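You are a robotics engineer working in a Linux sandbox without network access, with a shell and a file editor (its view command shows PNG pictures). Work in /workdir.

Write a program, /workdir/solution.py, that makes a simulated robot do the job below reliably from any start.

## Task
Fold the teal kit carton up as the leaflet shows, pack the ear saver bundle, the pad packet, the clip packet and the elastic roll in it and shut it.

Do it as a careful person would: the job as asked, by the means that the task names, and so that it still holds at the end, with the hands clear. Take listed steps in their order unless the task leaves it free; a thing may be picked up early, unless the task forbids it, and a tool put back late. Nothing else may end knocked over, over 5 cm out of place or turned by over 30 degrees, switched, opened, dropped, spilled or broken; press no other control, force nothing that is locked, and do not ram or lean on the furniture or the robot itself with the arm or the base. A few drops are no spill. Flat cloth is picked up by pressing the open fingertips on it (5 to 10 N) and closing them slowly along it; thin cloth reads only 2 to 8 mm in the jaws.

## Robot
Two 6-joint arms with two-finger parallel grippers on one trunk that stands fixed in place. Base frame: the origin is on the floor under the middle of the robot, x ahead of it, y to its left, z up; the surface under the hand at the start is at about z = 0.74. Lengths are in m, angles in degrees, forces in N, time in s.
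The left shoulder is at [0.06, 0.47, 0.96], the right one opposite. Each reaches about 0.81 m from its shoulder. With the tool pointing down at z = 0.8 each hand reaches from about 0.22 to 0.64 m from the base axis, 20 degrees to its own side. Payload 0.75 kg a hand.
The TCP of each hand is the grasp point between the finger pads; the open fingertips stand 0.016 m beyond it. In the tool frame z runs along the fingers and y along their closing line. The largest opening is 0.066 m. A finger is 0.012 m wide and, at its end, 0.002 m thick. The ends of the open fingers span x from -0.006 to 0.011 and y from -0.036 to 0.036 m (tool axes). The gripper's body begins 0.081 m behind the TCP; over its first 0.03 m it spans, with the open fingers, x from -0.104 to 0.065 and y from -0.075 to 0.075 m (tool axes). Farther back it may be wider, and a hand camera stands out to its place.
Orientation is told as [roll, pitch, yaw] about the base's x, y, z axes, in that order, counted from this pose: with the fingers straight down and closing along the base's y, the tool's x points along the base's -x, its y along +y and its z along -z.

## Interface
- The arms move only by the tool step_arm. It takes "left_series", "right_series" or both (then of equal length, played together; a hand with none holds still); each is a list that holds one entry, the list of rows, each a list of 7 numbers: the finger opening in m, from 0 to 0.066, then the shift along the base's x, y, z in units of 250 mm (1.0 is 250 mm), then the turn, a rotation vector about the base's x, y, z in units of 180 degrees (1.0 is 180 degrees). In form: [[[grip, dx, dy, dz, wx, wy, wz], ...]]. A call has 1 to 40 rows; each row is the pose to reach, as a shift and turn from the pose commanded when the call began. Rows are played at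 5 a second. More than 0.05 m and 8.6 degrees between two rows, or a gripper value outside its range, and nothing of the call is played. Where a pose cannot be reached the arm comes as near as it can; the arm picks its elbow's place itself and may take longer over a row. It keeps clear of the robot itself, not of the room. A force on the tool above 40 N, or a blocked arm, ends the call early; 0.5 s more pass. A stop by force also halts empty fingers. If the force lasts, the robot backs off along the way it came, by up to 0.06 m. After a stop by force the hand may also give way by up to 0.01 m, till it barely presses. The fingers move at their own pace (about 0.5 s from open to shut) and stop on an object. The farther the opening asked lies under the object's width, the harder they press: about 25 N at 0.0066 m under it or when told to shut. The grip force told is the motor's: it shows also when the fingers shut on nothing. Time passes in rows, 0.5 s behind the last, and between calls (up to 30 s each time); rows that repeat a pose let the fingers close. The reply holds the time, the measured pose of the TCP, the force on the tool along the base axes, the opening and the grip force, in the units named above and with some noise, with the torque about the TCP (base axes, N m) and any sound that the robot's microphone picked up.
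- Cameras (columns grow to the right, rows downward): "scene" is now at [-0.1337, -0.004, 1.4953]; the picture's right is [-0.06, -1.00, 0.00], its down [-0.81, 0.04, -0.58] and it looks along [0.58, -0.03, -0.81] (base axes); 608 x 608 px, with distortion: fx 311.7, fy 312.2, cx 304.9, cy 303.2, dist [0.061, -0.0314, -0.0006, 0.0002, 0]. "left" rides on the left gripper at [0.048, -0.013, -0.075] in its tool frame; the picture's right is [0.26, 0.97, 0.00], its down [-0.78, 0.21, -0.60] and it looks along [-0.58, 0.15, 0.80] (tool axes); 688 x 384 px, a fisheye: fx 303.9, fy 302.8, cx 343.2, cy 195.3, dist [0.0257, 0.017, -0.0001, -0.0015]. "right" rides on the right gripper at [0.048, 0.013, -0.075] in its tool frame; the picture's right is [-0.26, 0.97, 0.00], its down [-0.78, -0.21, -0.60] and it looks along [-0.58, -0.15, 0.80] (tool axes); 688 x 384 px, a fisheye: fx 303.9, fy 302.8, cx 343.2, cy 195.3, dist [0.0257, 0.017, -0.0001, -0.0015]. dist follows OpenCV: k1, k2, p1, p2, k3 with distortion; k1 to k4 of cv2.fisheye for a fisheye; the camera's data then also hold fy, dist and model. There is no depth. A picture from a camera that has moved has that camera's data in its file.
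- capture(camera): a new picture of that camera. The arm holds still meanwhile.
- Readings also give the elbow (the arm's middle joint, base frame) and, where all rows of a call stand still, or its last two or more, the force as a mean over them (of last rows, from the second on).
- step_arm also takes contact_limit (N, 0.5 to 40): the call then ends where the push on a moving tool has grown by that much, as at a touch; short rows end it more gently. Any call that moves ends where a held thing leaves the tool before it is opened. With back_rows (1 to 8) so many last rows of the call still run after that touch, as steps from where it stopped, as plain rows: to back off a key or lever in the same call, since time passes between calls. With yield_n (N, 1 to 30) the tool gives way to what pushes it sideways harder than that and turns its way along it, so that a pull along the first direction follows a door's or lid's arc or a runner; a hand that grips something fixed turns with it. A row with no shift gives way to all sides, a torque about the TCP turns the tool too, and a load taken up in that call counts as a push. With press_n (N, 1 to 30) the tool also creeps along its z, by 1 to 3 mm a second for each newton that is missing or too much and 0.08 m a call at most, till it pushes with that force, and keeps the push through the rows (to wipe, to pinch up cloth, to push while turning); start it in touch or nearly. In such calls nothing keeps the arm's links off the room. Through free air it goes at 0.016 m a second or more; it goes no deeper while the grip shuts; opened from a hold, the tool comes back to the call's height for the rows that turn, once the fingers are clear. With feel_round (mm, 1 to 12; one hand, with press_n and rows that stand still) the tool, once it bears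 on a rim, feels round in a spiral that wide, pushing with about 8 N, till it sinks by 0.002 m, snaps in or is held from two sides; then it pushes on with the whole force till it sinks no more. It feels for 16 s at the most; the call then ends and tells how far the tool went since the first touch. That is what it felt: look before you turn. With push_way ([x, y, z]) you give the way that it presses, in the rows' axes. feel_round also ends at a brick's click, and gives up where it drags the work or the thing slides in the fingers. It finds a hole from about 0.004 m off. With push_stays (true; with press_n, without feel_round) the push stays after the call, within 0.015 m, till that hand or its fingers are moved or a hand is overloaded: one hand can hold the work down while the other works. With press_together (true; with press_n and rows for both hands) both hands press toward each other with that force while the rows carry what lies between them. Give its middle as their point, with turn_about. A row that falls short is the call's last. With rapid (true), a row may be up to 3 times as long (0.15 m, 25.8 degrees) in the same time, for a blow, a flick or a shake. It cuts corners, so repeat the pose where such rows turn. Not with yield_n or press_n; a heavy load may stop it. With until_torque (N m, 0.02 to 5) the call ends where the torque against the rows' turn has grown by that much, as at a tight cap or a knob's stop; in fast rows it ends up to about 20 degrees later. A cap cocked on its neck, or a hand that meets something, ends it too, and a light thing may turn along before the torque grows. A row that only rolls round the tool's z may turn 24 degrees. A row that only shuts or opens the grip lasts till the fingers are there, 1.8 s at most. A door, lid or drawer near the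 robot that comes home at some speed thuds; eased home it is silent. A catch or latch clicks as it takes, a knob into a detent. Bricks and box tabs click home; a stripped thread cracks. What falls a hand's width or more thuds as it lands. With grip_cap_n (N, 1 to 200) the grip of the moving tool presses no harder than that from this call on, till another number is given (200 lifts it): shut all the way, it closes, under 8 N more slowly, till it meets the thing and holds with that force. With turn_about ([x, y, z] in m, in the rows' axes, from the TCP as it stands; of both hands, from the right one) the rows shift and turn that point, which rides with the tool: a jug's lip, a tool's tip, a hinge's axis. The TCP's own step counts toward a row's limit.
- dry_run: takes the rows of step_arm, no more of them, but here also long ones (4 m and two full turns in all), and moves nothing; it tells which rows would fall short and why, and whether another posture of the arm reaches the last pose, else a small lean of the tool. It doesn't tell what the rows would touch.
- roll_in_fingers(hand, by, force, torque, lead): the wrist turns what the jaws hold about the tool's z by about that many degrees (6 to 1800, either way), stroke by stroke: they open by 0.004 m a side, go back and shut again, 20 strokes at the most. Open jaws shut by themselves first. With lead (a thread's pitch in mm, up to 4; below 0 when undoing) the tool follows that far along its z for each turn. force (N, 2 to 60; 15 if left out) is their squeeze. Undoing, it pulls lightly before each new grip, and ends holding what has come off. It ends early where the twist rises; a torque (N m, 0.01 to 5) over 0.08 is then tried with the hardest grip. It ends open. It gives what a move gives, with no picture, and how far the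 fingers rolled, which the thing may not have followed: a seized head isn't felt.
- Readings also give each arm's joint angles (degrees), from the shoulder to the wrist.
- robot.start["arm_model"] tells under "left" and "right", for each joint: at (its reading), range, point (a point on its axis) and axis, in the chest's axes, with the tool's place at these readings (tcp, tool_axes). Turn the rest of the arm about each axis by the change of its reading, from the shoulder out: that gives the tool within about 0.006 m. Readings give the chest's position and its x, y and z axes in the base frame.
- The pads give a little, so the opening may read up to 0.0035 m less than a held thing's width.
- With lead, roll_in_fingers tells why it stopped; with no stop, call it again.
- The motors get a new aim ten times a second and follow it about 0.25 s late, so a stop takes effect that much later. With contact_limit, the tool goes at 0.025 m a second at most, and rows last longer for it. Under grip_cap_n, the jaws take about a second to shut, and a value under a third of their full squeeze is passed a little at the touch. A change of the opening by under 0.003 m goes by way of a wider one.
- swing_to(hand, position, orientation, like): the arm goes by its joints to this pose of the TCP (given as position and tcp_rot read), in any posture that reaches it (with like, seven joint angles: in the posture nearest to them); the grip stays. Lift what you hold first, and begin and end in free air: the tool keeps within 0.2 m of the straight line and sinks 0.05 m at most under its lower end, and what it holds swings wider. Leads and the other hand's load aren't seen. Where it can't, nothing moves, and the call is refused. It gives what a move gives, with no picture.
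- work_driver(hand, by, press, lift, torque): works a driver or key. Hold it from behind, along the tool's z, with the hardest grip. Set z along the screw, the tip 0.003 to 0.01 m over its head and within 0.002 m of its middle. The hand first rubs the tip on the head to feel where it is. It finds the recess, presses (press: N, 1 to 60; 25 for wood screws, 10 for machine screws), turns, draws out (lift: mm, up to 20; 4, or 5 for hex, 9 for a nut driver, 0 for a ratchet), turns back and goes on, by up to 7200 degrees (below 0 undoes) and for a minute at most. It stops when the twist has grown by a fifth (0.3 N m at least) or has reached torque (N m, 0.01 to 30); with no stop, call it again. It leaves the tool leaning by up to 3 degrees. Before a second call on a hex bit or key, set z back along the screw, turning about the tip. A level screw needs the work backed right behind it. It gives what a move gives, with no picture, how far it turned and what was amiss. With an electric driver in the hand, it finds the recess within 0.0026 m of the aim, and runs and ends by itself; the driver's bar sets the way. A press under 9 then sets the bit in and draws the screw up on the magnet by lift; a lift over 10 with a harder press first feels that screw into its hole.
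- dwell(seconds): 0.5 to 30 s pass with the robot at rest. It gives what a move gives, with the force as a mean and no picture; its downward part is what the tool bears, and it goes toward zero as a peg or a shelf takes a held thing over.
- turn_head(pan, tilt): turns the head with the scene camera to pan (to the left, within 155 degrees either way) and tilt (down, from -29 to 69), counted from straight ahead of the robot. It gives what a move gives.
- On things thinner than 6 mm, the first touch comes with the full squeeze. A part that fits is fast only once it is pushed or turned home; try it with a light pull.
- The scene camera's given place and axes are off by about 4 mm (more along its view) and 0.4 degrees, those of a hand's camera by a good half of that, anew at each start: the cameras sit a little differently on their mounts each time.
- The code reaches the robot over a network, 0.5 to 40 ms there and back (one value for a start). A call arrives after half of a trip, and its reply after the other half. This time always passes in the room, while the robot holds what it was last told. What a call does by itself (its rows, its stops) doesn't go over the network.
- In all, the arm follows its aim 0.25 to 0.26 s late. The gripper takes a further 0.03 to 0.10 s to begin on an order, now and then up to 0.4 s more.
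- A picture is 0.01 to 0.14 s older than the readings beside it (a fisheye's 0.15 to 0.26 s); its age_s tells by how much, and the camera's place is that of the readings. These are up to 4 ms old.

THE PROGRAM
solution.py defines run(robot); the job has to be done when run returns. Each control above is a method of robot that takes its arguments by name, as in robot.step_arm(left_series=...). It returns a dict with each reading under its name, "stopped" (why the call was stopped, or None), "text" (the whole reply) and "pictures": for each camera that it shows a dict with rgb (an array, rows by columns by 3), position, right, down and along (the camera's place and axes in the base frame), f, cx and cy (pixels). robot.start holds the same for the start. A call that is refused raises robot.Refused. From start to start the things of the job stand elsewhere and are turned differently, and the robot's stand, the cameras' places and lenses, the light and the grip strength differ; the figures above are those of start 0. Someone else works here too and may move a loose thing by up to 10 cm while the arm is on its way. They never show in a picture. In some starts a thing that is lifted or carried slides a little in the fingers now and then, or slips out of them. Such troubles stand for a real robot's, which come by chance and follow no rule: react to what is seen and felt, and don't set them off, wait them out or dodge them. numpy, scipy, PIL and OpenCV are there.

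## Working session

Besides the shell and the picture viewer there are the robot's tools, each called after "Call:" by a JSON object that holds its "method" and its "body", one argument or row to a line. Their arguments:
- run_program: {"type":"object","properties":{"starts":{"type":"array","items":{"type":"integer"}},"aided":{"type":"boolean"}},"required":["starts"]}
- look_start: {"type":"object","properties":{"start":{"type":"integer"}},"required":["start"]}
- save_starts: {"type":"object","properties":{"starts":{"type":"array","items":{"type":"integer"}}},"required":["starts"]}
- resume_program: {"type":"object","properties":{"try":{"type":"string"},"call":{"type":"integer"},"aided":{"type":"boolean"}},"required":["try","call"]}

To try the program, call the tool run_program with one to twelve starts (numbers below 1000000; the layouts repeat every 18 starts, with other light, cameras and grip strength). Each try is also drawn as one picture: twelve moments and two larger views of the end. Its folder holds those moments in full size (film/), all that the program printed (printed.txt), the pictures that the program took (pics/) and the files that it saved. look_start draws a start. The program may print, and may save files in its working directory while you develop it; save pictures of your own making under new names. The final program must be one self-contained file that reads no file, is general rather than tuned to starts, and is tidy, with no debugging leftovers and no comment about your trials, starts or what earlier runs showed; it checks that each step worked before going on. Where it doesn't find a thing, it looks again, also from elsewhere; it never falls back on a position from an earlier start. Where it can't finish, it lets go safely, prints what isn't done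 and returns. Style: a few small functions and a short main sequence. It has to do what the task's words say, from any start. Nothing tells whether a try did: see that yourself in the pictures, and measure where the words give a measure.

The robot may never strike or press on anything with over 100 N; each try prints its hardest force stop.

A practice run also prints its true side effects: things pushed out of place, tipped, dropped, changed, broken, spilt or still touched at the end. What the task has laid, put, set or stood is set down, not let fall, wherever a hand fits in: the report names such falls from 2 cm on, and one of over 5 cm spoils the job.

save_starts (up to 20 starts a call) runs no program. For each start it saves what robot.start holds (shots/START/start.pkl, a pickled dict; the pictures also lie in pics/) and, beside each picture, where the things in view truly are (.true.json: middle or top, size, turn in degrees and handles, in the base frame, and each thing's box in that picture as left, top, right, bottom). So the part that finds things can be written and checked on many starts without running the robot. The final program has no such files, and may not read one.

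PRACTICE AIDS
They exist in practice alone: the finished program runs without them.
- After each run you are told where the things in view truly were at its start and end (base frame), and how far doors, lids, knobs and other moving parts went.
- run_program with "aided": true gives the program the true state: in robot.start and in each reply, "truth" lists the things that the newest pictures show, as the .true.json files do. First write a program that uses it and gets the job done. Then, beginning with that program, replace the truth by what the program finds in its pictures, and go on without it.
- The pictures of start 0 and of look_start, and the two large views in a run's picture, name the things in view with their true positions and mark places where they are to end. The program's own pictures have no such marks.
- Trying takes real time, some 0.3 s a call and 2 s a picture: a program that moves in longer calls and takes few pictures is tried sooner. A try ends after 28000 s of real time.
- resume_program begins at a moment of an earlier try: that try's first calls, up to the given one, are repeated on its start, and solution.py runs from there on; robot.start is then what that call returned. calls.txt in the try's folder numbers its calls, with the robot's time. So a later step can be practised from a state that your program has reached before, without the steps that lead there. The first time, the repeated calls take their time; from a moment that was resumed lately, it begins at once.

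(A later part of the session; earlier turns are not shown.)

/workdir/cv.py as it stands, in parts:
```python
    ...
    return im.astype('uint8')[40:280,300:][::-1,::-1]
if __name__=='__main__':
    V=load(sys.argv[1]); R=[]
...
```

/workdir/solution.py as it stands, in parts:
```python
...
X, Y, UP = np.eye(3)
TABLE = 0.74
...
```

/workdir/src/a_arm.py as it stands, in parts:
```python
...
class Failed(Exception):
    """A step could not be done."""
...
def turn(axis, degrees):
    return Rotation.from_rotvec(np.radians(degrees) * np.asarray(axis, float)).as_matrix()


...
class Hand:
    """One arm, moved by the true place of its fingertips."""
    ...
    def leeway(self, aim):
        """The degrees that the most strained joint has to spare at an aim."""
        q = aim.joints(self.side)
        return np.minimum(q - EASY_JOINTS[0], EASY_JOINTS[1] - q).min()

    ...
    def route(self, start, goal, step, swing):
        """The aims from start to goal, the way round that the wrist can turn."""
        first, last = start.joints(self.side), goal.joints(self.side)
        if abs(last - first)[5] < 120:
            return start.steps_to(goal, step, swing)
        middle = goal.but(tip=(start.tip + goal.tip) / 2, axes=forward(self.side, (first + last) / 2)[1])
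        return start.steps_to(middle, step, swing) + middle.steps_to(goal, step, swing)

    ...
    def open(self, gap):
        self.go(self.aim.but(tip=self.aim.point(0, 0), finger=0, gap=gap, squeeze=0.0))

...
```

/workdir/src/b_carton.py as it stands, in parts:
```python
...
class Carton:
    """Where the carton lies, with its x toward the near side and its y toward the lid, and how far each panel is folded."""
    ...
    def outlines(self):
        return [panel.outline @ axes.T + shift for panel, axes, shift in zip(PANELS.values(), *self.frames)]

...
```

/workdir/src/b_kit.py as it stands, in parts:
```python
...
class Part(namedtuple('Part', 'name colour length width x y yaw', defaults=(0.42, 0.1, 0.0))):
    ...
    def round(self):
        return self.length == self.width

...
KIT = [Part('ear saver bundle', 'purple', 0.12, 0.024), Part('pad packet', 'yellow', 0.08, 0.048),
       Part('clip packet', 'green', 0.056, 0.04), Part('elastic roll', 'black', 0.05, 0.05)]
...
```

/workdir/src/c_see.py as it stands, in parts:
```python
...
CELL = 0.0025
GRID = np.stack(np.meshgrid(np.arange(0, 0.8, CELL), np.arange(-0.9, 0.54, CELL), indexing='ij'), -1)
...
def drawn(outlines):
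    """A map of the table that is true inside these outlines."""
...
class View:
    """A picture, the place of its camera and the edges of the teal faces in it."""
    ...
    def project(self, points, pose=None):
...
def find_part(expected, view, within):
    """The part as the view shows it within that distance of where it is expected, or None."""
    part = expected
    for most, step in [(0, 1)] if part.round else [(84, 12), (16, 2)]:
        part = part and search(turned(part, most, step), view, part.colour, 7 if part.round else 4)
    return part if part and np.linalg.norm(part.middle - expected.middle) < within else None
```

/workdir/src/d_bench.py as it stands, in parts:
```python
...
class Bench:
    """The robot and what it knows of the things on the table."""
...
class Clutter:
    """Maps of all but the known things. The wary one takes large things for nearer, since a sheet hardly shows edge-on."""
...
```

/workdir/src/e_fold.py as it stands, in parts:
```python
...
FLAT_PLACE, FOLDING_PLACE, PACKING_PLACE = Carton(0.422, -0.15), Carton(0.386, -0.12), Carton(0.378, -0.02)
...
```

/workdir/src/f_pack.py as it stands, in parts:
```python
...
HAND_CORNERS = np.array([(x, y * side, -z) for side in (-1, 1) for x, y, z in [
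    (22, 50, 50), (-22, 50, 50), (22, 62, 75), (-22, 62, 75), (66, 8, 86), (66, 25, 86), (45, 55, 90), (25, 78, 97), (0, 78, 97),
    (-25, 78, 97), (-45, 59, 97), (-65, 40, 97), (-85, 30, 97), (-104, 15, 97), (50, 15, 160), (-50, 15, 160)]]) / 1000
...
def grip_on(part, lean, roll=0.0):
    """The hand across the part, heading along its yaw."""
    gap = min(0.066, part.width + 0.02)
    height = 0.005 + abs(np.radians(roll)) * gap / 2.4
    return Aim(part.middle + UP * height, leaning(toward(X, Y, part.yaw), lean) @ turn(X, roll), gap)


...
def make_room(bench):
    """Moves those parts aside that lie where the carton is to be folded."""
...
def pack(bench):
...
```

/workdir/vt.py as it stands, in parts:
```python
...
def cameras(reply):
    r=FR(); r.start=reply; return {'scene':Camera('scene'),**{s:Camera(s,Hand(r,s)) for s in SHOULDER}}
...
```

```bash
cd /workdir && wc -l src/*.py && cat src/f_pack.py
```

```text
  275 src/a_arm.py
  131 src/b_carton.py
   40 src/b_kit.py
  278 src/c_see.py
  116 src/d_bench.py
  488 src/e_fold.py
  156 src/f_pack.py
   68 src/f_shut.py
   28 src/g_main.py
   62 src/x_debug.py
 1642 total


# ---------------------------------------------------------------- moving the parts

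SQUARE = np.stack(np.meshgrid(np.linspace(-0.5, 0.5, 11), np.linspace(-0.5, 0.5, 9), 0), -1).reshape(-1, 3)
HAND_CORNERS = np.array([(x, y * side, -z) for side in (-1, 1) for x, y, z in [
    (22, 50, 50), (-22, 50, 50), (22, 62, 75), (-22, 62, 75), (66, 8, 86), (66, 25, 86), (45, 55, 90), (25, 78, 97), (0, 78, 97),
    (-25, 78, 97), (-45, 59, 97), (-65, 40, 97), (-85, 30, 97), (-104, 15, 97), (50, 15, 160), (-50, 15, 160)]]) / 1000
PACKING_LEANS = 12, 18, 0
Room = namedtuple('Room', 'hand outside wish floor leans', defaults=(0.0, (0, 10, -12, 20, 30, -24, 40)))


def crowding(chart, part, places, margin, fingers=True):
    """How much of a map's marks the part would cover at each place, with a margin and the fingers at its sides."""
    points = SQUARE * (part.length + 2 * margin, part.width + 2 * margin, 0)
    if fingers:
        points = np.r_[points, SQUARE * (5 * margin, part.width + 0.016 + 3.3 * margin, 0)]
    return marked(chart, places[..., None, :] + points @ turn(UP, part.yaw).T).mean(-1)


def others(bench, part):
    return drawn(other.outlines()[0] for other in bench.parts.values() if other.name != part.name)


def grip_on(part, lean, roll=0.0):
    """The hand across the part, heading along its yaw."""
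    gap = min(0.066, part.width + 0.02)
    height = 0.005 + abs(np.radians(roll)) * gap / 2.4
    return Aim(part.middle + UP * height, leaning(toward(X, Y, part.yaw), lean) @ turn(X, roll), gap)


def corners(aim, ample=1.0):
    return HAND_CORNERS * (ample, ample, 1) @ aim.axes.T


def best_grip(bench, hand, part, lean, wary):
    """The part, turned as that hand best takes it at that lean, and the hand's sideways lean; or None."""
    crowd, costs, most = others(bench, part), {}, np.degrees(0.008 / part.width)
    for taken, roll in product(part.symmetries(), np.array([0, -1, 1, -1.5, 1.5]) * most):
        grip = grip_on(taken, lean, roll)
        if bench.clutter.leaves_room(grip.tip, corners(grip), wary):
            costs[taken, roll] = (abs(grip.joints(hand.side)[5]) + 10 * abs(roll) + 15000 * taken.width
                                  + 2000 * crowding(crowd, taken, part.middle, 0.008))
    return next(((taken, roll) for taken, roll in sorted(costs, key=costs.get) if hand.can_reach(grip_on(taken, lean, roll))), None)


def best_place(bench, part, lean, room, wary):
    """The part as it would lie at the best free place in the room, or None."""
    def has_way(placed):
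        return room.hand.leeway(grip_on(placed, lean)) > 0 and all(
            bench.clutter.leaves_room(aim.tip + UP * 0.03, corners(aim), wary)
            for aim in room.hand.route(grip_on(part, lean), grip_on(placed, lean), 0.03, 20))

    stride = 1 if room.floor else 2
    places = np.pad(GRID[::stride, ::stride][~room.outside[::stride, ::stride]], [(0, 0), (0, 1)], constant_values=TABLE)
    crowd, costs = others(bench, part) | bench.clutter.plain, {}
    for yaw in np.arange(-30, 136, 15) * (-1 if room.hand is bench.left else 1):
        placed, free = part._replace(yaw=yaw), places
        for now_or_later in (lean, PACKING_LEANS[0]):
            free = free[bench.clutter.leaves_room(free, corners(grip_on(placed, now_or_later), 1.1))]
        free = free[crowding(room.outside, placed, free, 0.01) == 0]
        free = free[crowding(crowd, placed, free, 0.001 if room.floor else 0.005) == 0]
        cost = np.linalg.norm(free - room.wish.middle, axis=1) + crowding(crowd, placed, free, 0.008) / 4
        for (x, y, _), value in zip(free, cost + 0.08 * abs(np.sin(np.radians(yaw - room.wish.yaw)))):
            costs[placed._replace(x=x, y=y)] = value
    easy = filter(has_way, sorted(costs, key=costs.get)[:3000:3])
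    return next((placed for placed in islice(easy, 0, 20, 4) if room.hand.can_reach(grip_on(placed, lean))), None)


def plan_move(bench, parts, rooms):
    """The first move that can be made of one of these parts into one of these rooms."""
    for part, room in ((part, room(bench, part)) for part in parts for room in rooms):
        if abs(room.hand.other.aim.tip[1]) < 0.35:
            bench.stand_by(room.hand.other)
        for wary, lean in product((True, False), room.leans):
            grip = best_grip(bench, room.hand, part, lean, wary)
            placed = grip and best_place(bench, grip[0], lean, room, wary)
            if placed:
                return room.hand, *grip, lean, placed, room.floor
    raise Failed(f'there is no way to move the {parts[0].name}')


def look_at(bench, hand, part, lean, roll):
    """The part as the hand's camera shows it from above and, where there is room, from a little behind; or None."""
    above = grip_on(part, lean, roll).moved(UP * 0.08).but(gap=0.066)
    behind = above.moved(-toward(X, Y, part.yaw) * max(0.0, 0.02 + 0.075 * np.radians(lean)))
    hand.go(behind if bench.clutter.leaves_room(behind.tip, corners(behind, 1.15)) else above)
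    seen = find_part(part, bench.view(hand), 0.04)
    report_part(bench, seen)  # DEBUG
    return seen


def move(bench, hand, part, roll, lean, placed, floor):
    """Looks at the part from close by, takes it and sets it down as planned; afterwards the bench knows where it lies."""
    say('move', part.name, hand.side, 'yaw %.0f roll %.0f lean %d to %.3f %.3f %d' % (part.yaw, roll, lean, *placed[4:]))  # DEBUG
    seen = look_at(bench, hand, part, lean, roll)
    if seen and np.linalg.norm(seen.middle - part.middle) < 0.015 and abs(seen.yaw - part.yaw) < 15:
        grip, high = grip_on(seen, lean, roll), UP * (0.068 if floor else 0.032)
        goal = grip_on(placed, lean).but(tip=placed.middle + UP * (grip.tip[2] - TABLE + floor))
        hand.go(grip.moved(UP * 0.06), grip, step=0.012)
        rep(hand, 'at part')  # DEBUG
        if abs(hand.shut(16) - part.width) < 0.012:
            hand.go(*[aim.but(gap=0.0) for aim in (grip.moved(high), goal.moved(high))], step=0.018)
        rep(hand, 'carried')  # DEBUG
        if abs(hand.width - part.width) < 0.012:
            hand.go(goal.but(gap=0.0), step=0.01)
            seen, roll = placed, 0.0
        hand.open(min(0.066, max(hand.width, part.width) + 0.01))
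        hand.rise(0.06)
        seen = look_at(bench, hand, seen, lean, roll)
    if seen:
        bench.parts[part.name] = seen
    else:
        bench.stand_by(hand)
        bench.find(part)


def halfway(bench, part):
    """The table between the hands."""
    return Room(bench.right, ~drawn([rectangle(0.26, 0.22) + (0.35, 0.1, 0)]), part._replace(x=0.32, y=0.1, yaw=90))


def aside(bench, part):
    """The table to the left of where the carton is folded."""
    x, y = np.moveaxis(GRID, -1, 0)
    free = (y > np.where(abs(x - 0.37) < 0.035, 0.135, 0.105)) & (y < 0.4) & (x < 0.62)
    return Room(bench.left, ~free, part._replace(x=np.clip(part.x, 0.28, 0.48), y=0.16, yaw=90))


def inside(bench, part):
    carton, (across, along, yaw) = bench.carton, SLOTS[part.name]
    x, y, _ = carton.at(across, along, 0)
    floor = drawn([carton.origin + rectangle(2 * SIDE - CARD, 2 * SIDE - 2 * CARD) @ carton.axes.T])
    return Room(bench.left, ~floor, part._replace(x=x, y=y, yaw=carton.yaw + yaw), CARD, PACKING_LEANS)


def make_room(bench):
    """Moves those parts aside that lie where the carton is to be folded."""
    for _ in range(16):
        waiting = [part for part in bench.parts.values() if crowding(aside(bench, part).outside, part, part.middle, 0.005)]
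        if not waiting:
            return bench.stand_by(bench.left)
        waiting.sort(key=lambda part: -np.linalg.norm(part.middle - SHOULDER['left']))
        move(bench, *plan_move(bench, waiting, (aside, halfway)))
    raise Failed('the parts could not be moved aside')


def pack(bench):
    for _ in range(20):
        waiting = [part for part in bench.parts.values() if crowding(inside(bench, part).outside, part, part.middle, 0.005, False)]
        if not waiting:
            return
        move(bench, *plan_move(bench, waiting, (inside, aside, halfway)))
        bench.locate(bench.left)
        bring(bench, PACKING_PLACE, 0.035)
    raise Failed('the parts could not be put in')
```

```bash
cd /workdir && cat src/d_bench.py src/g_main.py op.py mk.py
```

```text
# ---------------------------------------------------------------- the bench

# Poses to view the blank from: shift in cm, then heading, forward lean and sideways lean in degrees.
TOURS = {'left': [(5, -5, 7, -135, 0, -30), (-5, 5, 13, -135, 25, -30), (0, 0, 13, -90, 0, -30),
                  (0, 0, 7, -90, 25, 30), (-5, -5, 13, 0, 0, 30), (0, 0, 13, 45, -25, 30)],
         'right': [(0, -9, 7, -90, 25, 0), (0, 9, 7, -45, -25, -30), (5, -9, 7, 0, -25, -30),
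                   (-5, 9, 7, 0, 25, 30), (-5, 9, 7, 90, 25, 0), (5, 0, 7, 90, 0, 30)]}


class Bench:
    """The robot and what it knows of the things on the table."""

    def __init__(self, robot):
        self.robot = robot
        self.hands = self.left, self.right = Hand(robot, 'left'), Hand(robot, 'right')
        self.left.other, self.right.other = self.right, self.left
        self.cameras = {None: Camera('scene'), **{hand: Camera(hand.side, hand) for hand in self.hands}}
        self.carton = self.clutter = None
        self.parts = {}

    def view(self, hand=None):
        camera = self.cameras[hand]
        return View(camera, self.robot.capture(camera=camera.name)['pictures'][camera.name])

    def stand_by(self, *hands):
        """Takes the hands up and out of the scene camera's way."""
        for hand in hands or self.hands:
            hand.go(Aim([0.3, 0.85 * SHOULDER[hand.side][1], TABLE + 0.21], leaning(X, 0), 0.066), step=0.04, swing=8)

    def locate(self, hand, *doubtful):
        """Finds the carton anew with the scene camera and that hand's; returns how far off it was thought to be."""
        lids = [self.carton.folded({'back': back, 'lid': lid}) for back in range(0, 91, 15) for lid in range(0, 91, 15)]
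        for most in (24, 88):
            for guesses, unsure in ((turned(self.carton, most), doubtful), (lids, ('back', 'lid', *doubtful))):
                found = find_carton(guesses, [self.view(), self.view(hand)], unsure)
                if found:
                    report(self, found, unsure)  # DEBUG
                    off, self.carton = found.distance(self.carton), found
                    return off
            hand.rise(0.06)
            self.stand_by(hand)
        raise Failed('the carton is not to be seen')

    def survey(self, along=0.05, *doubtful):
        """Finds the carton with the right hand over it, and follows it if it is not where it was."""
        for _ in range(4):
            self.right.go(Aim(self.carton.at(0, along, 0.13), leaning(-self.carton.axes[:, 1], 0), 0.066))
            if self.locate(self.right, *doubtful) < 0.025:
                return self.carton
        raise Failed('the carton does not lie still')

    def find(self, kind):
        """Finds a part of the kit, from the head or else from the left hand at several places."""
        part = find_part(kind, self.view(), 0.3)
        for x, y in [(0.3, 0.2), (0.3, 0.04), (0.44, 0.08)]:
            if not part:
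                self.left.go(Aim([x, y, TABLE + 0.19], leaning(X, -20), 0.066))
                part = find_part(kind, self.view(self.left), 0.3)
        if not part:
            raise Failed(f'the {kind.name} is not to be seen')
        self.parts[kind.name] = part
        report_part(self, part)  # DEBUG


def get_bearings(bench):
    """Finds the blank and learns, from views all round it, where the hands and the cameras truly are."""
    bench.left.take_stock()
    bench.stand_by()
    for pan in (-15, 15, 0):
        views = [bench.view()]
        carton = find_carton(turned(Carton(0.4, -0.2), 88), views)
        if not carton:
            bench.robot.turn_head(pan=pan, tilt=54)
            continue
        x, y, _ = carton.origin
        for hand, spot in zip(bench.hands, [(0.35, np.clip(y + 0.2, 0.04, 0.1)), np.clip((x, y), (0.36, -0.26), (0.42, -0.2))]):
            for *shift, heading, lean, roll in TOURS[hand.side]:
                axes = leaning(toward(X, Y, heading), lean) @ turn(X, roll)
                hand.go(Aim(np.r_[spot, TABLE] + np.divide(shift, 100), axes, 0.066), step=0.04, swing=8)
                views.append(bench.view(hand))
            bench.stand_by(hand)
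        bench.carton = fit(carton, views, [70, 50, 35, 25, 18, 12, 8, 5, 3, 3],
                           [(0.003, 0.004)] + [(0.015, 0.06)] * (len(views) - 1), 0.001)
        again = find_carton(turned(carton, 24), [bench.view()])
        if again and again.distance(carton) < 0.003 and calibrate(bench.cameras.values(), views) < 4:
            return
    raise Failed('no steady view of the blank')


class Clutter:
    """Maps of all but the known things. The wary one takes large things for nearer, since a sheet hardly shows edge-on."""

    def __init__(self, view, known):
        ours = drawn(view.cast(outline) for thing in known for outline in thing.outlines())
        ours |= GRID[..., 0] < view.cast(DECK)[0] + 0.003
        things, eye = ndimage.binary_opening(~view.colours['wood'] & ~widened(ours, 0.012), iterations=2), view.pose[:2, 3]
        nearer = np.any([marked(large(things), eye + (GRID - eye) * scale) for scale in (1, 1.02, 1.04, 1.06, 1.08)], 0)
        self.view, self.plain = view, widened(things, 0.005)
        self.wary = self.plain | widened(nearer, 0.025)

    def leaves_room(self, places, corners, wary=True):
        """Whether these corners stay clear, at each place, of the robot's deck and of all that may stand on the table."""
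        points, chart = places[..., None, :] + corners, self.wary if wary else self.plain
        on_deck = (points[..., 0] < DECK[0]) & (points[..., 2] < DECK[2])
        return ~(on_deck | marked(chart, points) & marked(chart, self.view.cast(points))).any(-1)


def survey_table(bench):
    """Finds the parts of the kit and charts everything else that stands on the table."""
    view = bench.view()
    bench.carton = find_carton(turned(bench.carton, 88), [view]) or bench.carton
    for kind in KIT:
        bench.find(kind)
    bench.clutter = Clutter(view, [bench.carton, *bench.parts.values()])


# ---------------------------------------------------------------- the job

STEPS = [('find the blank', get_bearings), ('find the parts', survey_table), ('make room', make_room),
         ('fold the sides', fold_sides), ('fold the ears', fold_ears), ('roll the front wall', roll_front_wall),
         ('lock its tabs', lock_tabs), ('raise the back wall', raise_back_wall), ('fold the wings and the flap', fold_lid),
         ('pack the parts', pack), ('shut the lid', shut_lid)]


def let_go(bench):
    for hand in bench.hands:
        with suppress(Failed, bench.robot.Refused):
            hand.take_stock()
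            hand.open(min(0.066, hand.width + 0.02))
            hand.go(hand.aim.moved(-hand.aim.axes[:, 2] * 0.1))


def run(robot):
    bench = Bench(robot)
    for done, (_, step) in enumerate(STEPS):
        try:
            step(bench)
        except (Failed, robot.Refused) as trouble:
            let_go(bench)
            print(f'Stopped: {trouble}. Not done: {", ".join(name for name, _ in STEPS[done:])}.')
            return
    print('The carton is folded, packed and shut.')
"""offline planning on saved overviews"""
import sys,time; A=sys.argv[1:]
exec(open('cv.py').read().split("if __name__")[0].replace('a-c','a-f')); say=lambda *a:0
Hand.can_reach=lambda s,a:s.leeway(a)>=0
Bench.stand_by=lambda *a:0
R=[]
for d in sorted(sum((glob.glob('runs/'+a+'*') for a in A),[])):
    s,L=pickle.load(open(d+'/log.pkl','rb')); st=pickle.load(open(d+'/states.pkl','rb')); P0=st[2][1]['parts']; k,st=st[1]; T={}
    for n,_,r in L[::-1]: T.update({t['name']:t for t in r.get('truth',[])})
    b=Bench(type('R',(),{'start':s})); b.cameras[None].error=st['err'][0]; v=b.overview=View(b.cameras[None],L[k][2]['pictures']['scene']); del L
    b.carton=Carton(*st['carton']); b.parts={p.name:find_part(p,v,0.3) or Part(*P0[p.name]) for p in KIT}
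    b.clutter=Clutter(v,[b.carton,*b.parts.values()]); t=T['shield visor']; t0=time.time()
    a=np.radians(np.linspace(-70,70,30)); arc=(np.c_[.097*np.sin(a),.097*np.cos(a)-.065,0*a]@turn(UP,t['yaw']).T+t['centre'])[:,:2]
    o=['err%d'%max(np.linalg.norm((p.middle-T[n]['centre'])[:2])*1000 for n,p in b.parts.items()),'cov%d'%(marked(b.clutter.wary,arc).mean()*100)]
    def move(b,h,part,roll,lean,placed,floor):
        P=np.vstack([g.tip+HAND_CORNERS@g.axes.T for g in h.route(grip_on(part,lean,roll),grip_on(placed,lean),0.01,5)]); P=P[P[:,2]<0.9]
        b.parts[part.name]=placed; o.append('%s%s%d:%d'%(part.name[:2],'RL'[h is b.left] if not floor else 'I',lean,min(99,cKDTree(arc).query(P[:,:2])[0].min()*1000)))
    Bench.locate=lambda *a:0
    try: make_room(b); b.carton=PACKING_PLACE; pack(b)
    except Failed as e: o.append(str(e))
    print(d[-3:],*o,'%.0fs'%(time.time()-t0))
    px=v.project(np.dstack([GRID,np.full(GRID.shape[:2],TABLE)])).astype(np.float32); im=cv2.remap(v.rgb,px,None,cv2.INTER_CUBIC).clip(0,255).astype('uint8')[:,:,::-1].copy()
    cv2.drawContours(im,cv2.findContours(b.clutter.wary.astype('uint8'),cv2.RETR_LIST,cv2.CHAIN_APPROX_NONE)[0],-1,(0,0,255),1)
    for p in arc: im[tuple(((p-GRID[0,0])/CELL).round().astype(int).clip(0,(319,575)))]=255,0,0
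    R.append(im[70:,310:][::-1,::-1])
R+=[R[0]*0]*(-len(R)%6); cv2.imwrite('pics/a.png',np.vstack([np.hstack(R[i:i+6]) for i in range(0,len(R),6)]))
"""mk.py final | mk.py stop | mk.py run:mark:stop[:function] ... [extra.py]"""
import sys,glob,pickle,base64,zlib
src=''.join(open(f).read().rstrip('\n')+'\n' for f in sorted(glob.glob('src/[a-g]_*.py')))
if sys.argv[1]=='final':
    src=''.join(l for l in src.splitlines(True) if '# DEBUG' not in l)
else:
    src+=open('src/x_debug.py').read()
    for a in sys.argv[1:]:
        if a.isdigit(): src+='STOP=%s\n'%a
        elif a.endswith('.py'): src+=open(a).read()
        else:
            run,key,stop,*f=a.split(':'); d=glob.glob('runs/'+run.replace('_','*')+'*')[0]
            call,s=pickle.load(open(d+'/states.pkl','rb'))[int(key) if key.isdigit() else key]
            t=[float(l.split()[6]) for l in open(d+'/out.txt') if l.startswith('== mark %s '%key)][0]
            src+='RESUMES[%r]=%r\n'%(t,(int(key) if key.isdigit() else 99,call,int(stop),base64.b64encode(zlib.compress(pickle.dumps(s))).decode(),f))
            print('resume',d[5:],call)
compile(src,'s','exec'); open('solution.py','w').write(src)
```

```bash
cd /workdir && cat src/a_arm.py src/b_kit.py
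```

```text
"""Folds the teal kit carton as its leaflet shows, packs the four parts of the kit in it and shuts it."""
import re
from collections import namedtuple
from contextlib import suppress
from functools import cached_property, partial
from itertools import islice, product

import cv2
import numpy as np
from scipy import ndimage
from scipy.optimize import least_squares
from scipy.spatial import cKDTree
from scipy.spatial.transform import Rotation

X, Y, UP = np.eye(3)
TABLE = 0.74


class Failed(Exception):
    """A step could not be done."""


# ---------------------------------------------------------------- geometry

def unit(v):
    return np.asarray(v, float) / np.linalg.norm(v)


def turn(axis, degrees):
    return Rotation.from_rotvec(np.radians(degrees) * np.asarray(axis, float)).as_matrix()


def toward(a, b, degrees):
    """Direction a, turned by so many degrees toward the direction b that is square to it."""
    return a * np.cos(np.radians(degrees)) + b * np.sin(np.radians(degrees))


def tool(along, closing):
    """Tool axes with the fingers pointing along one direction and closing along another."""
    z = unit(along)
    y = unit(closing - z * (closing @ z))
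    return np.stack([np.cross(y, z), y, z], 1)


def leaning(heading, lean):
    """Tool axes with the fingers pointing down and, by lean degrees, toward a level heading."""
    return tool(toward(-UP, heading, lean), np.cross(UP, heading))


# ---------------------------------------------------------------- arms

DOWN = np.diag([-1.0, 1.0, -1.0])
SHOULDER = {'left': np.array([0.06, 0.47, 0.96]), 'right': np.array([0.06, -0.47, 0.96])}
DECK = np.array([0.187, 0, 0.842])
UPPER_ARM, FOREARM, WRIST_TO_TCP, TCP_TO_TIP, ELBOW_BEND = 0.30585, 0.3, 0.1998, 0.016, 11.227
FLANGE = turn(Y, -90) @ DOWN
JOINT_STIFFNESS = np.array([145, 265, 227, 100, 100, 10.4])
EASY_JOINTS = np.array([[-120, -70, 30, -170, 15, -170], [120, 66, 142, 170, 122, 170]])


def links(side, q):
    """For joint angles q: the TCP, the tool axes, and each joint's axis and place."""
    waist = turn(UP, q[0])
    forearm = waist @ turn(Y, q[1] + q[2] - 90)
    rolled = forearm @ turn(X, q[3])
    axes = rolled @ turn(Y, q[4]) @ turn(X, q[5]) @ FLANGE
    elbow = SHOULDER[side] + toward(UP, waist[:, 0], q[1] + ELBOW_BEND) * UPPER_ARM
    wrist = elbow + forearm[:, 0] * FOREARM
    hinges = np.array([UP, waist[:, 1], waist[:, 1], forearm[:, 0], rolled[:, 1], axes[:, 2]])
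    return wrist + axes[:, 2] * WRIST_TO_TCP, axes, hinges, np.array([SHOULDER[side]] * 2 + [elbow] + [wrist] * 3)


def forward(side, q):
    return links(side, q)[:2]


def inverse(side, tcp, axes):
    wrist = tcp - axes[:, 2] * WRIST_TO_TCP - SHOULDER[side]
    out = np.hypot(*wrist[:2])
    far = min(np.linalg.norm(wrist), UPPER_ARM + FOREARM - 1e-4)
    waist = np.degrees(np.arctan2(wrist[1], wrist[0]))
    rise = np.arccos((UPPER_ARM ** 2 + far ** 2 - FOREARM ** 2) / (2 * UPPER_ARM * far))
    inner = np.arccos((UPPER_ARM ** 2 + FOREARM ** 2 - far ** 2) / (2 * UPPER_ARM * FOREARM))
    shoulder = np.degrees(np.arctan2(out, wrist[2]) - rise) - ELBOW_BEND
    elbow = 180 - np.degrees(inner) + ELBOW_BEND
    m = (turn(UP, waist) @ turn(Y, shoulder + elbow - 90)).T @ axes @ FLANGE.T
    hand = np.arctan2(m[1, 0], -m[2, 0]), np.arccos(np.clip(m[0, 0], -1, 1)), np.arctan2(m[0, 1], m[0, 2])
    return np.array([waist, shoulder, elbow, *np.degrees(hand)])


def lag(side, q, motion=0.0, push=np.zeros(3)):
    """Degrees by which the soft joints stay off their command, from weight, friction and a push at the tips."""
    tcp, axes, hinges, places = links(side, q)
    upper, fore = np.sin(np.radians(q[1] + ELBOW_BEND)), np.sin(np.radians(q[1] + q[2]))
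    hand = hinges @ np.cross(UP, axes[:, 2])
    sag = np.array([0, 1.03 * upper + 0.78 * fore, 0.38 * fore, 0, 0, 0]) + hand * [0, 0.12, 0.21, 0.19, 0.13, 0]
    friction = np.array([0.16, 0.57 + 0.42 * sag[1], 0.4 + 0.09 * sag[2], 0.14, 0.23, 0.19])
    torque = np.cross(hinges, tcp + axes[:, 2] * TCP_TO_TIP - places) @ push
    return sag - motion * friction - np.degrees(torque / JOINT_STIFFNESS)


def within_a_row(start, goal):
    """The pose nearest to goal that one row may reach from start."""
    shift, spin = goal[0] - start[0], Rotation.from_matrix(goal[1] @ start[1].T).as_rotvec()
    return (start[0] + shift / max(1, np.linalg.norm(shift) / 0.048),
            Rotation.from_rotvec(spin / max(1, np.linalg.norm(spin) / 0.14)).as_matrix() @ start[1])


class Aim:
    """Where a fingertip is to be: finger -1 or 1, or 0 for the middle between them.

    The jaws are expected to stand at gap and are told to go to gap less squeeze.
    """

    def __init__(self, tip, axes, gap=0.0, finger=0, push=np.zeros(3), squeeze=0.0):
        self.tip, self.axes, self.gap = np.asarray(tip, float), axes, gap
        self.finger, self.push, self.squeeze = finger, push, squeeze

    def but(self, **changes):
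        return Aim(**{**vars(self), **changes})

    def moved(self, shift):
        return self.but(tip=self.tip + shift, push=np.zeros(3))

    def point(self, finger, gap):
        return self.tip + self.axes[:, 1] * (finger * gap - self.finger * self.gap) / 2

    def joints(self, side):
        return inverse(side, self.point(0, 0) - self.axes[:, 2] * TCP_TO_TIP, self.axes)

    def steps_to(self, goal, step, swing):
        start = self.point(goal.finger, goal.gap)
        spin = Rotation.from_matrix(goal.axes @ self.axes.T).as_rotvec()
        count = 1 + int(max(np.linalg.norm(goal.tip - start) / step, np.degrees(np.linalg.norm(spin)) / swing,
                            np.linalg.norm(goal.push - self.push) / 5))
        return [goal.but(tip=start + (goal.tip - start) * f, push=self.push + (goal.push - self.push) * f,
                         axes=Rotation.from_rotvec(spin * f).as_matrix() @ self.axes)
                for f in np.arange(1, count + 1) / count]


class Hand:
    """One arm, moved by the true place of its fingertips."""

    def __init__(self, robot, side):
        self.robot, self.side, self.reply = robot, side, robot.start
        self.offsets = np.zeros(6)
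        self.aim = self.here().but(gap=np.clip(self.width, 0, 0.066))
        self.command = self.other = None
        self.clicks = 0

    @property
    def width(self):
        return self.reply[self.side + '_width']

    @property
    def grip(self):
        return self.reply[self.side + '_grip_force']

    def holds_card(self):
        return 0.001 < self.width < 0.005

    def read_joints(self):
        axes = Rotation.from_euler('xyz', self.reply[self.side + '_tcp_rot'], degrees=True).as_matrix() @ DOWN
        return inverse(self.side, np.array(self.reply[self.side + '_position']), axes)

    def here(self):
        tcp, axes = forward(self.side, self.read_joints() + self.offsets)
        return Aim(tcp + axes[:, 2] * TCP_TO_TIP, axes, self.width)

    def error(self):
        """How far the fingertip stays off its aim."""
        return self.here().point(self.aim.finger, self.aim.gap) - self.aim.tip

    def leeway(self, aim):
        """The degrees that the most strained joint has to spare at an aim."""
        q = aim.joints(self.side)
        return np.minimum(q - EASY_JOINTS[0], EASY_JOINTS[1] - q).min()

    def swing(self, aim):
        """Goes to the aim by the joints, which also makes the arm's commanded pose known."""
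        q = aim.joints(self.side)
        tcp, axes = forward(self.side, q - self.offsets - lag(self.side, q))
        angles = Rotation.from_matrix(axes @ DOWN).as_euler('xyz', degrees=True)
        self.reply = self.other.reply = self.robot.swing_to(hand=self.side, position=tcp.tolist(),
                                                            orientation=angles.tolist())
        self.command = tcp, axes
        self.aim = self.aim.but(tip=aim.point(0, 0), axes=aim.axes, finger=0, push=np.zeros(3))
        return not self.reply['stopped']

    def row(self, pose, gap):
        origin, axes = self.command
        return [float(np.clip(gap, 0, 0.066)), *((pose[0] - origin) / 0.25).tolist(),
                *(Rotation.from_matrix(pose[1] @ axes.T).as_rotvec() / np.pi).tolist()]

    def route(self, start, goal, step, swing):
        """The aims from start to goal, the way round that the wrist can turn."""
        first, last = start.joints(self.side), goal.joints(self.side)
        if abs(last - first)[5] < 120:
            return start.steps_to(goal, step, swing)
        middle = goal.but(tip=(start.tip + goal.tip) / 2, axes=forward(self.side, (first + last) / 2)[1])
        return start.steps_to(middle, step, swing) + middle.steps_to(goal, step, swing)

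    def can_reach(self, aim):
        """Whether the joints have leeway at the aim and the robot lets the hand come down on it."""
        if self.leeway(aim) < 0:
            return False
        rows = [self.row(forward(self.side, stage.joints(self.side) - self.offsets), aim.gap)
                for stage in self.route(self.aim, aim.moved(UP * 0.075), 1, 180) + [aim]]
        return 'fall short' not in self.robot.dry_run(**{self.side + '_series': [rows]})['text']

    def play(self, aims, **options):
        """Plays one row for each aim and returns how many of them are done with."""
        joints = np.array([aim.joints(self.side) for aim in [self.aim] + aims])
        motion = np.clip(np.diff(joints, axis=0) / 0.03, -1, 1)
        arrived = np.flatnonzero(~motion[1:].any(1)) + 1
        motion[arrived] = motion[arrived - 1]
        rows, pose = [], self.command
        for q, moving, aim in zip(joints[1:], motion, aims):
            pose = within_a_row(pose, forward(self.side, q - self.offsets - lag(self.side, q, moving, aim.push)))
            rows.append(self.row(pose, aim.gap - aim.squeeze))
        self.reply = self.other.reply = self.robot.step_arm(**{self.side + '_series': [rows]}, **options)
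        self.clicks += self.reply.get('heard', '').count('click')
        short = next((text for key, text in self.reply.items() if 'out of reach' in key), None)
        if not self.reply['stopped'] and not short:
            self.aim, self.command = aims[-1], pose
            return len(aims)
        say('STOP', len(rows), (self.reply['stopped'] or short)[:80])  # DEBUG
        row = re.search(r'row (\d+)', self.reply['stopped'] or short)
        last = min(int(row[1]), len(aims)) if row else len(aims)
        self.aim, held = aims[last - 1], self.other.aim
        self.take_stock()
        if held.push.any():
            self.other.go(held)
        return last if short else last - 1

    def take_stock(self):
        """Makes the commanded poses of both arms known again, since a stop of either resets both."""
        for clear in (0, 0, 0.004, 0.01):
            with suppress(self.robot.Refused):
                if self.swing(self.here().moved((X + UP) * clear)) and self.other.swing(self.other.here()):
                    return
        raise Failed('the arms keep stopping')

    def go(self, *goals, step=0.025, swing=7, wait=0, cap=None):
        """Moves through the goals, waits so many rows at the last, and carries on after a jolt has stopped it."""
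        aims = []
        for start, goal in zip((self.aim,) + goals, goals):
            aims += self.route(start, goal, step, swing)
        aims += aims[-1:] * (2 + wait)
        stops = 0
        while aims:
            done = self.play(aims[:40], **({'grip_cap_n': cap} if cap else {}))
            stopped, aims = done < len(aims[:40]), aims[done:]
            if stopped:
                stops += 1
                if stops > 4:
                    raise Failed(f'the {self.side} arm is blocked')
                aims = self.aim.steps_to(aims[0], step, swing) + aims[1:]

    def rise(self, height=0.08):
        self.go(self.aim.moved(UP * 0.002), self.aim.moved(UP * height))

    def shut(self, force=27):
        self.go(self.aim.but(tip=self.aim.point(0, 0), finger=0, gap=0.0), wait=3, cap=force)
        return self.width

    def open(self, gap):
        self.go(self.aim.but(tip=self.aim.point(0, 0), finger=0, gap=gap, squeeze=0.0))

    def press(self, point, axes, force=22):
        """Sets the shut fingers on a point and leaves them pressing down there."""
        aim = Aim(point, axes)
        self.go(aim.moved(UP * 0.08), aim.moved(UP * 0.006))
        self.go(aim.but(push=-UP * force), step=0.003)



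# ---------------------------------------------------------------- the kit

def rectangle(length, width):
    return np.array([(1, 1, 0), (-1, 1, 0), (-1, -1, 0), (1, -1, 0)]) * (length / 2, width / 2, 0)


class Part(namedtuple('Part', 'name colour length width x y yaw', defaults=(0.42, 0.1, 0.0))):
    HEIGHT = 0.021

    @property
    def middle(self):
        return np.array([self.x, self.y, TABLE])

    @property
    def round(self):
        return self.length == self.width

    def changed(self, x, y, yaw):
        return self._replace(x=self.x + x, y=self.y + y, yaw=self.yaw + yaw)

    def symmetries(self):
        """The same part, told with each yaw along which the hand can take it."""
        across = self._replace(length=self.width, width=self.length, yaw=self.yaw + 90)
        return [part.changed(0, 0, yaw) for part in (self, across) if part.width < 0.06
                for yaw in range(0, 360, 20 if self.round else 180)]

    def outlines(self):
        foot = rectangle(self.length, self.width)
        if self.round:
            foot = np.array([toward(X, Y, angle) for angle in range(0, 360, 20)]) * self.width / 2
        foot = foot @ turn(UP, self.yaw).T + self.middle
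        return [np.r_[foot, foot + UP * self.HEIGHT]]


KIT = [Part('ear saver bundle', 'purple', 0.12, 0.024), Part('pad packet', 'yellow', 0.08, 0.048),
       Part('clip packet', 'green', 0.056, 0.04), Part('elastic roll', 'black', 0.05, 0.05)]
SLOTS = {'ear saver bundle': (0, -0.05, 0), 'pad packet': (-0.04, 0.018, 90),
         'clip packet': (0.042, 0.054, 90), 'elastic roll': (0.04, -0.006, 90)}
```

```bash
cd /workdir && time python3 op.py 107_start122 107_start110
```

```text
110 err7 cov100 paL20:27 elL-12:60 clL0:79 eaL10:45 eaI12:43 paI12:41 clI12:99 elL0:46 elL0:53 elL0:53 elL0:53 elL0:53 elL0:53 elL0:53 elL0:53 elL0:53 elL0:53 elL0:53 elL0:53 elL0:53 elL0:53 elL0:53 elL0:53 elL0:53 the parts could not be put in 103s
122 err2 cov100 paL20:55 elL10:75 clL0:47 eaR0:99 eaR0:99 eaR0:99 eaR0:99 eaR0:99 eaR0:99 eaR0:99 eaR0:99 eaR0:99 eaR0:99 eaR0:99 eaR0:99 eaR0:99 the parts could not be moved aside 57s
real	2m41.849s
user	2m33.996s
sys	0m7.867s
```

```bash
cd /workdir && python3 -c "
import cv2
im=cv2.imread('pics/a.png'); print(im.shape); cv2.imwrite('pics/b.png',cv2.resize(im[:,:532],None,fx=2.5,fy=2.5,interpolation=cv2.INTER_CUBIC))"; grep -n "GRID =\|CELL" src/c_see.py | head
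```

```text
(250, 1596, 3)
5:CELL = 0.0025
6:GRID = np.stack(np.meshgrid(np.arange(0, 0.8, CELL), np.arange(-0.9, 0.54, CELL), indexing='ij'), -1)
21:        cells = (np.asarray(outline)[:, :2] - GRID[0, 0])[:, ::-1] / CELL
27:    return cv2.dilate(chart.astype(np.uint8), cv2.getStructuringElement(cv2.MORPH_ELLIPSE, (1 + 2 * round(margin / CELL),) * 2)) > 0
33:    return chart & (np.bincount(patches.ravel())[patches] * CELL ** 2 > 0.007)
37:    cells = np.clip(np.round((points[..., :2] - GRID[0, 0]) / CELL), 0, np.subtract(chart.shape, 1)).astype(int)
198:        templates = 2.0 * shape - widened(shape, rim * CELL), -0.7 * shape
202:            best = scores.max(), shape.sum(), thing.changed(*shift * CELL, 0)
```

View /workdir/pics/b.png

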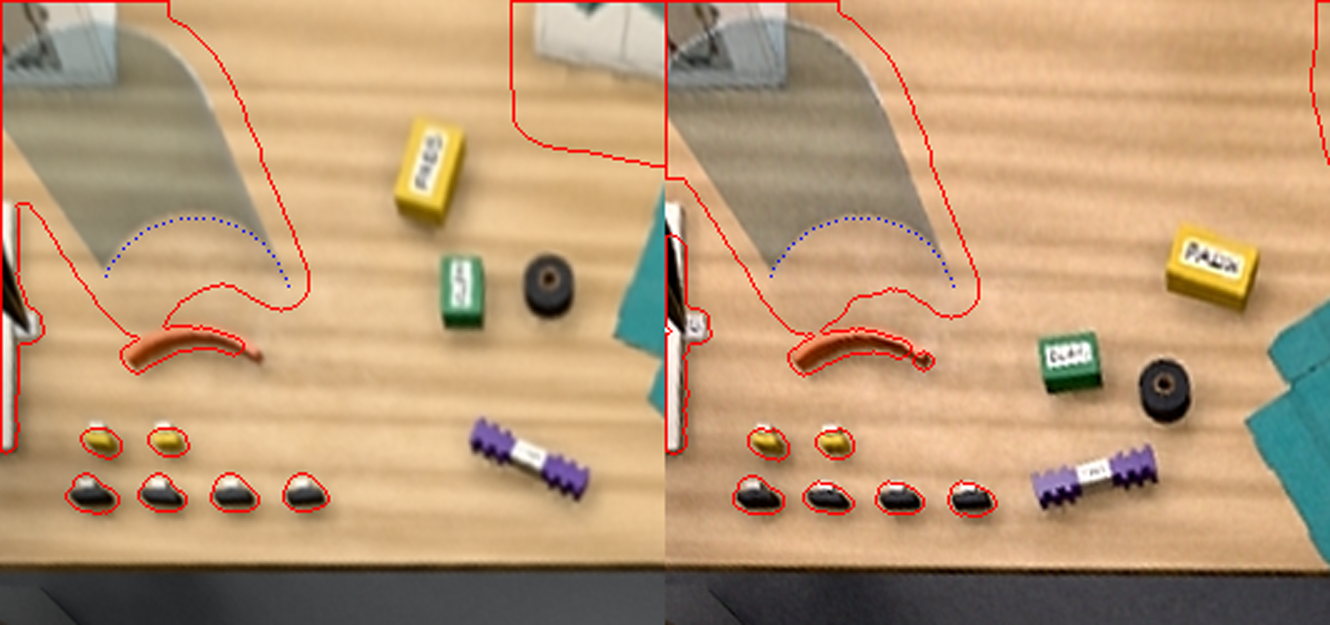

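```bash
cd /workdir && cat > mkb.py <<'EOF'
"""cache light benches for offline planning"""
import sys,time; A=sys.argv[1:]
exec(open('cv.py').read().split("if __name__")[0].replace('a-c','a-f'))
import os
os.makedirs('ov',exist_ok=True)
for d in sorted(sum((glob.glob('runs/'+a+'*') for a in A),[])):
    try:
        s,L=pickle.load(open(d+'/log.pkl','rb')); st=pickle.load(open(d+'/states.pkl','rb')); P0=st[2][1]['parts']; k,st=st[1]; T={}
    except Exception as e: print(d,e); continue
    for n,_,r in L[::-1]: T.update({t['name']:t for t in r.get('truth',[])})
    s={k_:v for k_,v in s.items() if k_!='pictures'}
    pickle.dump((s,L[k][2]['pictures']['scene'],st,P0,T),open('ov/'+d[5:]+'.pkl','wb'))
EOF
python3 mkb.py 101 107; ls ov; nproc
cat > op.py <<'EOF'
"""offline planning on saved overviews"""
import sys,time; A=sys.argv[1:]
exec(open('cv.py').read().split("if __name__")[0].replace('a-c','a-f')); say=lambda *a:0
Hand.can_reach=lambda s,a:s.leeway(a)>=0
Bench.stand_by=lambda *a:0
Bench.locate=lambda *a:0
bring=lambda *a:0
def load(d):
    s,pic,st,P0,T=pickle.load(open(d,'rb'))
    b=Bench(type('R',(),{'start':s})); b.cameras[None].error=st['err'][0]; v=b.overview=View(b.cameras[None],pic)
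    b.carton=Carton(*st['carton']); b.parts={p.name:find_part(p,v,0.3) or Part(*P0[p.name]) for p in KIT}
    b.clutter=Clutter(v,[b.carton,*b.parts.values()]); t=T['shield visor']; b.T=T
    a=np.radians(np.linspace(-70,70,30)); b.arc=(np.c_[.097*np.sin(a),.097*np.cos(a)-.065,0*a]@turn(UP,t['yaw']).T+t['centre'])[:,:2]
    b.o=[]; b.drawn=[]
    return b
def move(b,h,part,roll,lean,placed,floor):
    P=np.vstack([g.tip+HAND_CORNERS@g.axes.T for g in h.route(grip_on(part,lean,roll),grip_on(placed,lean),0.01,5)]); P=P[P[:,2]<0.9]
    b.parts[part.name]=placed; b.o.append('%s%s%d:%d'%(part.name[:2],'RL'[h is b.left] if not floor else 'I',lean,min(99,cKDTree(b.arc).query(P[:,:2])[0].min()*1000)))
    if not floor: b.drawn.append(placed)
    if len(b.o)>14: raise Failed('LOOP')
def one(d):
    b=load(d); t0=time.time(); v=b.overview
    try: make_room(b); b.carton=PACKING_PLACE; pack(b)
    except Failed as e: b.o.append(str(e))
    print(d[3:6],d[-7:-4],*b.o,'%.0fs'%(time.time()-t0),flush=True)
    px=v.project(np.dstack([GRID,np.full(GRID.shape[:2],TABLE)])).astype(np.float32); im=cv2.remap(v.rgb,px,None,cv2.INTER_CUBIC).clip(0,255).astype('uint8')[:,:,::-1].copy()
    cv2.drawContours(im,cv2.findContours(b.clutter.wary.astype('uint8'),cv2.RETR_LIST,cv2.CHAIN_APPROX_NONE)[0],-1,(0,0,255),1)
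    for p in b.drawn: cv2.drawContours(im,cv2.findContours(drawn(p.outlines()).astype('uint8'),cv2.RETR_LIST,cv2.CHAIN_APPROX_NONE)[0],-1,(255,255,255),1)
    for p in b.arc: im[tuple(((p-GRID[0,0])/CELL).round().astype(int).clip(0,(319,575)))]=255,0,0
    return im[70:,310:][::-1,::-1]
if __name__=='__main__':
    import multiprocessing as mp
    R=mp.Pool(4).map(one,sorted(sum((glob.glob('ov/'+a+'*') for a in A),[])),1)
    R+=[R[0]*0]*(-len(R)%6); cv2.imwrite('pics/a.png',np.vstack([np.hstack(R[i:i+6]) for i in range(0,len(R),6)]))
EOF
cat > t1.py <<'EOF'
import sys; sys.argv=sys.argv[:1]
exec(open('op.py').read().split("if __name__=='__main__'")[0])
for d in ['ov/107_start110.pkl','ov/107_start122.pkl']:
    b=load(d)
    try: make_room(b); b.carton=PACKING_PLACE; pack(b)
    except Failed as e: pass
    print(b.o); 
    for p in b.drawn[:6]: print(p)
EOF
python3 t1.py
```

```text
101_start109.pkl
101_start111.pkl
101_start117.pkl
101_start120.pkl
101_start122.pkl
101_start123.pkl
107_start110.pkl
107_start112.pkl
107_start113.pkl
107_start114.pkl
107_start115.pkl
107_start116.pkl
107_start117.pkl
107_start118.pkl
107_start121.pkl
107_start122.pkl
107_start124.pkl
107_start125.pkl
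2
['paL20:27', 'elL-12:60', 'clL0:79', 'eaL10:45', 'eaI12:43', 'paI12:41', 'clI12:99', 'elL0:46', 'elL0:53', 'elL0:53', 'elL0:53', 'elL0:53', 'elL0:53', 'elL0:53', 'elL0:53']
Part(name='pad packet', colour='yellow', length=0.08, width=0.048, x=np.float64(0.48), y=np.float64(0.16499999999997728), yaw=np.int64(30))
Part(name='elastic roll', colour='black', length=0.05, width=0.05, x=np.float64(0.4), y=np.float64(0.18999999999997674), yaw=np.int64(-90))
Part(name='clip packet', colour='green', length=0.056, width=0.04, x=np.float64(0.33), y=np.float64(0.17499999999997706), yaw=np.int64(-90))
Part(name='ear saver bundle', colour='purple', length=0.12, width=0.024, x=np.float64(0.38), y=np.float64(0.26499999999997514), yaw=np.int64(-120))
Part(name='elastic roll', colour='black', length=0.05, width=0.05, x=np.float64(0.4), y=np.float64(0.17499999999997706), yaw=np.int64(-90))
Part(name='elastic roll', colour='black', length=0.05, width=0.05, x=np.float64(0.4), y=np.float64(0.17499999999997706), yaw=np.int64(-90))
['paL20:55', 'elL10:75', 'clL0:47', 'eaR0:99', 'eaR0:99', 'eaR0:99', 'eaR0:99', 'eaR0:99', 'eaR0:99', 'eaR0:99', 'eaR0:99', 'eaR0:99', 'eaR0:99', 'eaR0:99', 'eaR0:99']
Part(name='pad packet', colour='yellow', length=0.08, width=0.048, x=np.float64(0.37), y=np.float64(0.18999999999997674), yaw=np.int64(-90))
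Part(name='elastic roll', colour='black', length=0.05, width=0.05, x=np.float64(0.355), y=np.float64(0.2799999999999748), yaw=np.int64(-60))
Part(name='clip packet', colour='green', length=0.056, width=0.04, x=np.float64(0.45), y=np.float64(0.1549999999999775), yaw=np.int64(-90))
Part(name='ear saver bundle', colour='purple', length=0.12, width=0.024, x=np.float64(0.295), y=np.float64(0.0699999999999793), yaw=np.int64(90))
Part(name='ear saver bundle', colour='purple', length=0.12, width=0.024, x=np.float64(0.295), y=np.float64(0.0699999999999793), yaw=np.int64(90))
Part(name='ear saver bundle', colour='purple', length=0.12, width=0.024, x=np.float64(0.295), y=np.float64(0.0699999999999793), yaw=np.int64(90))
```

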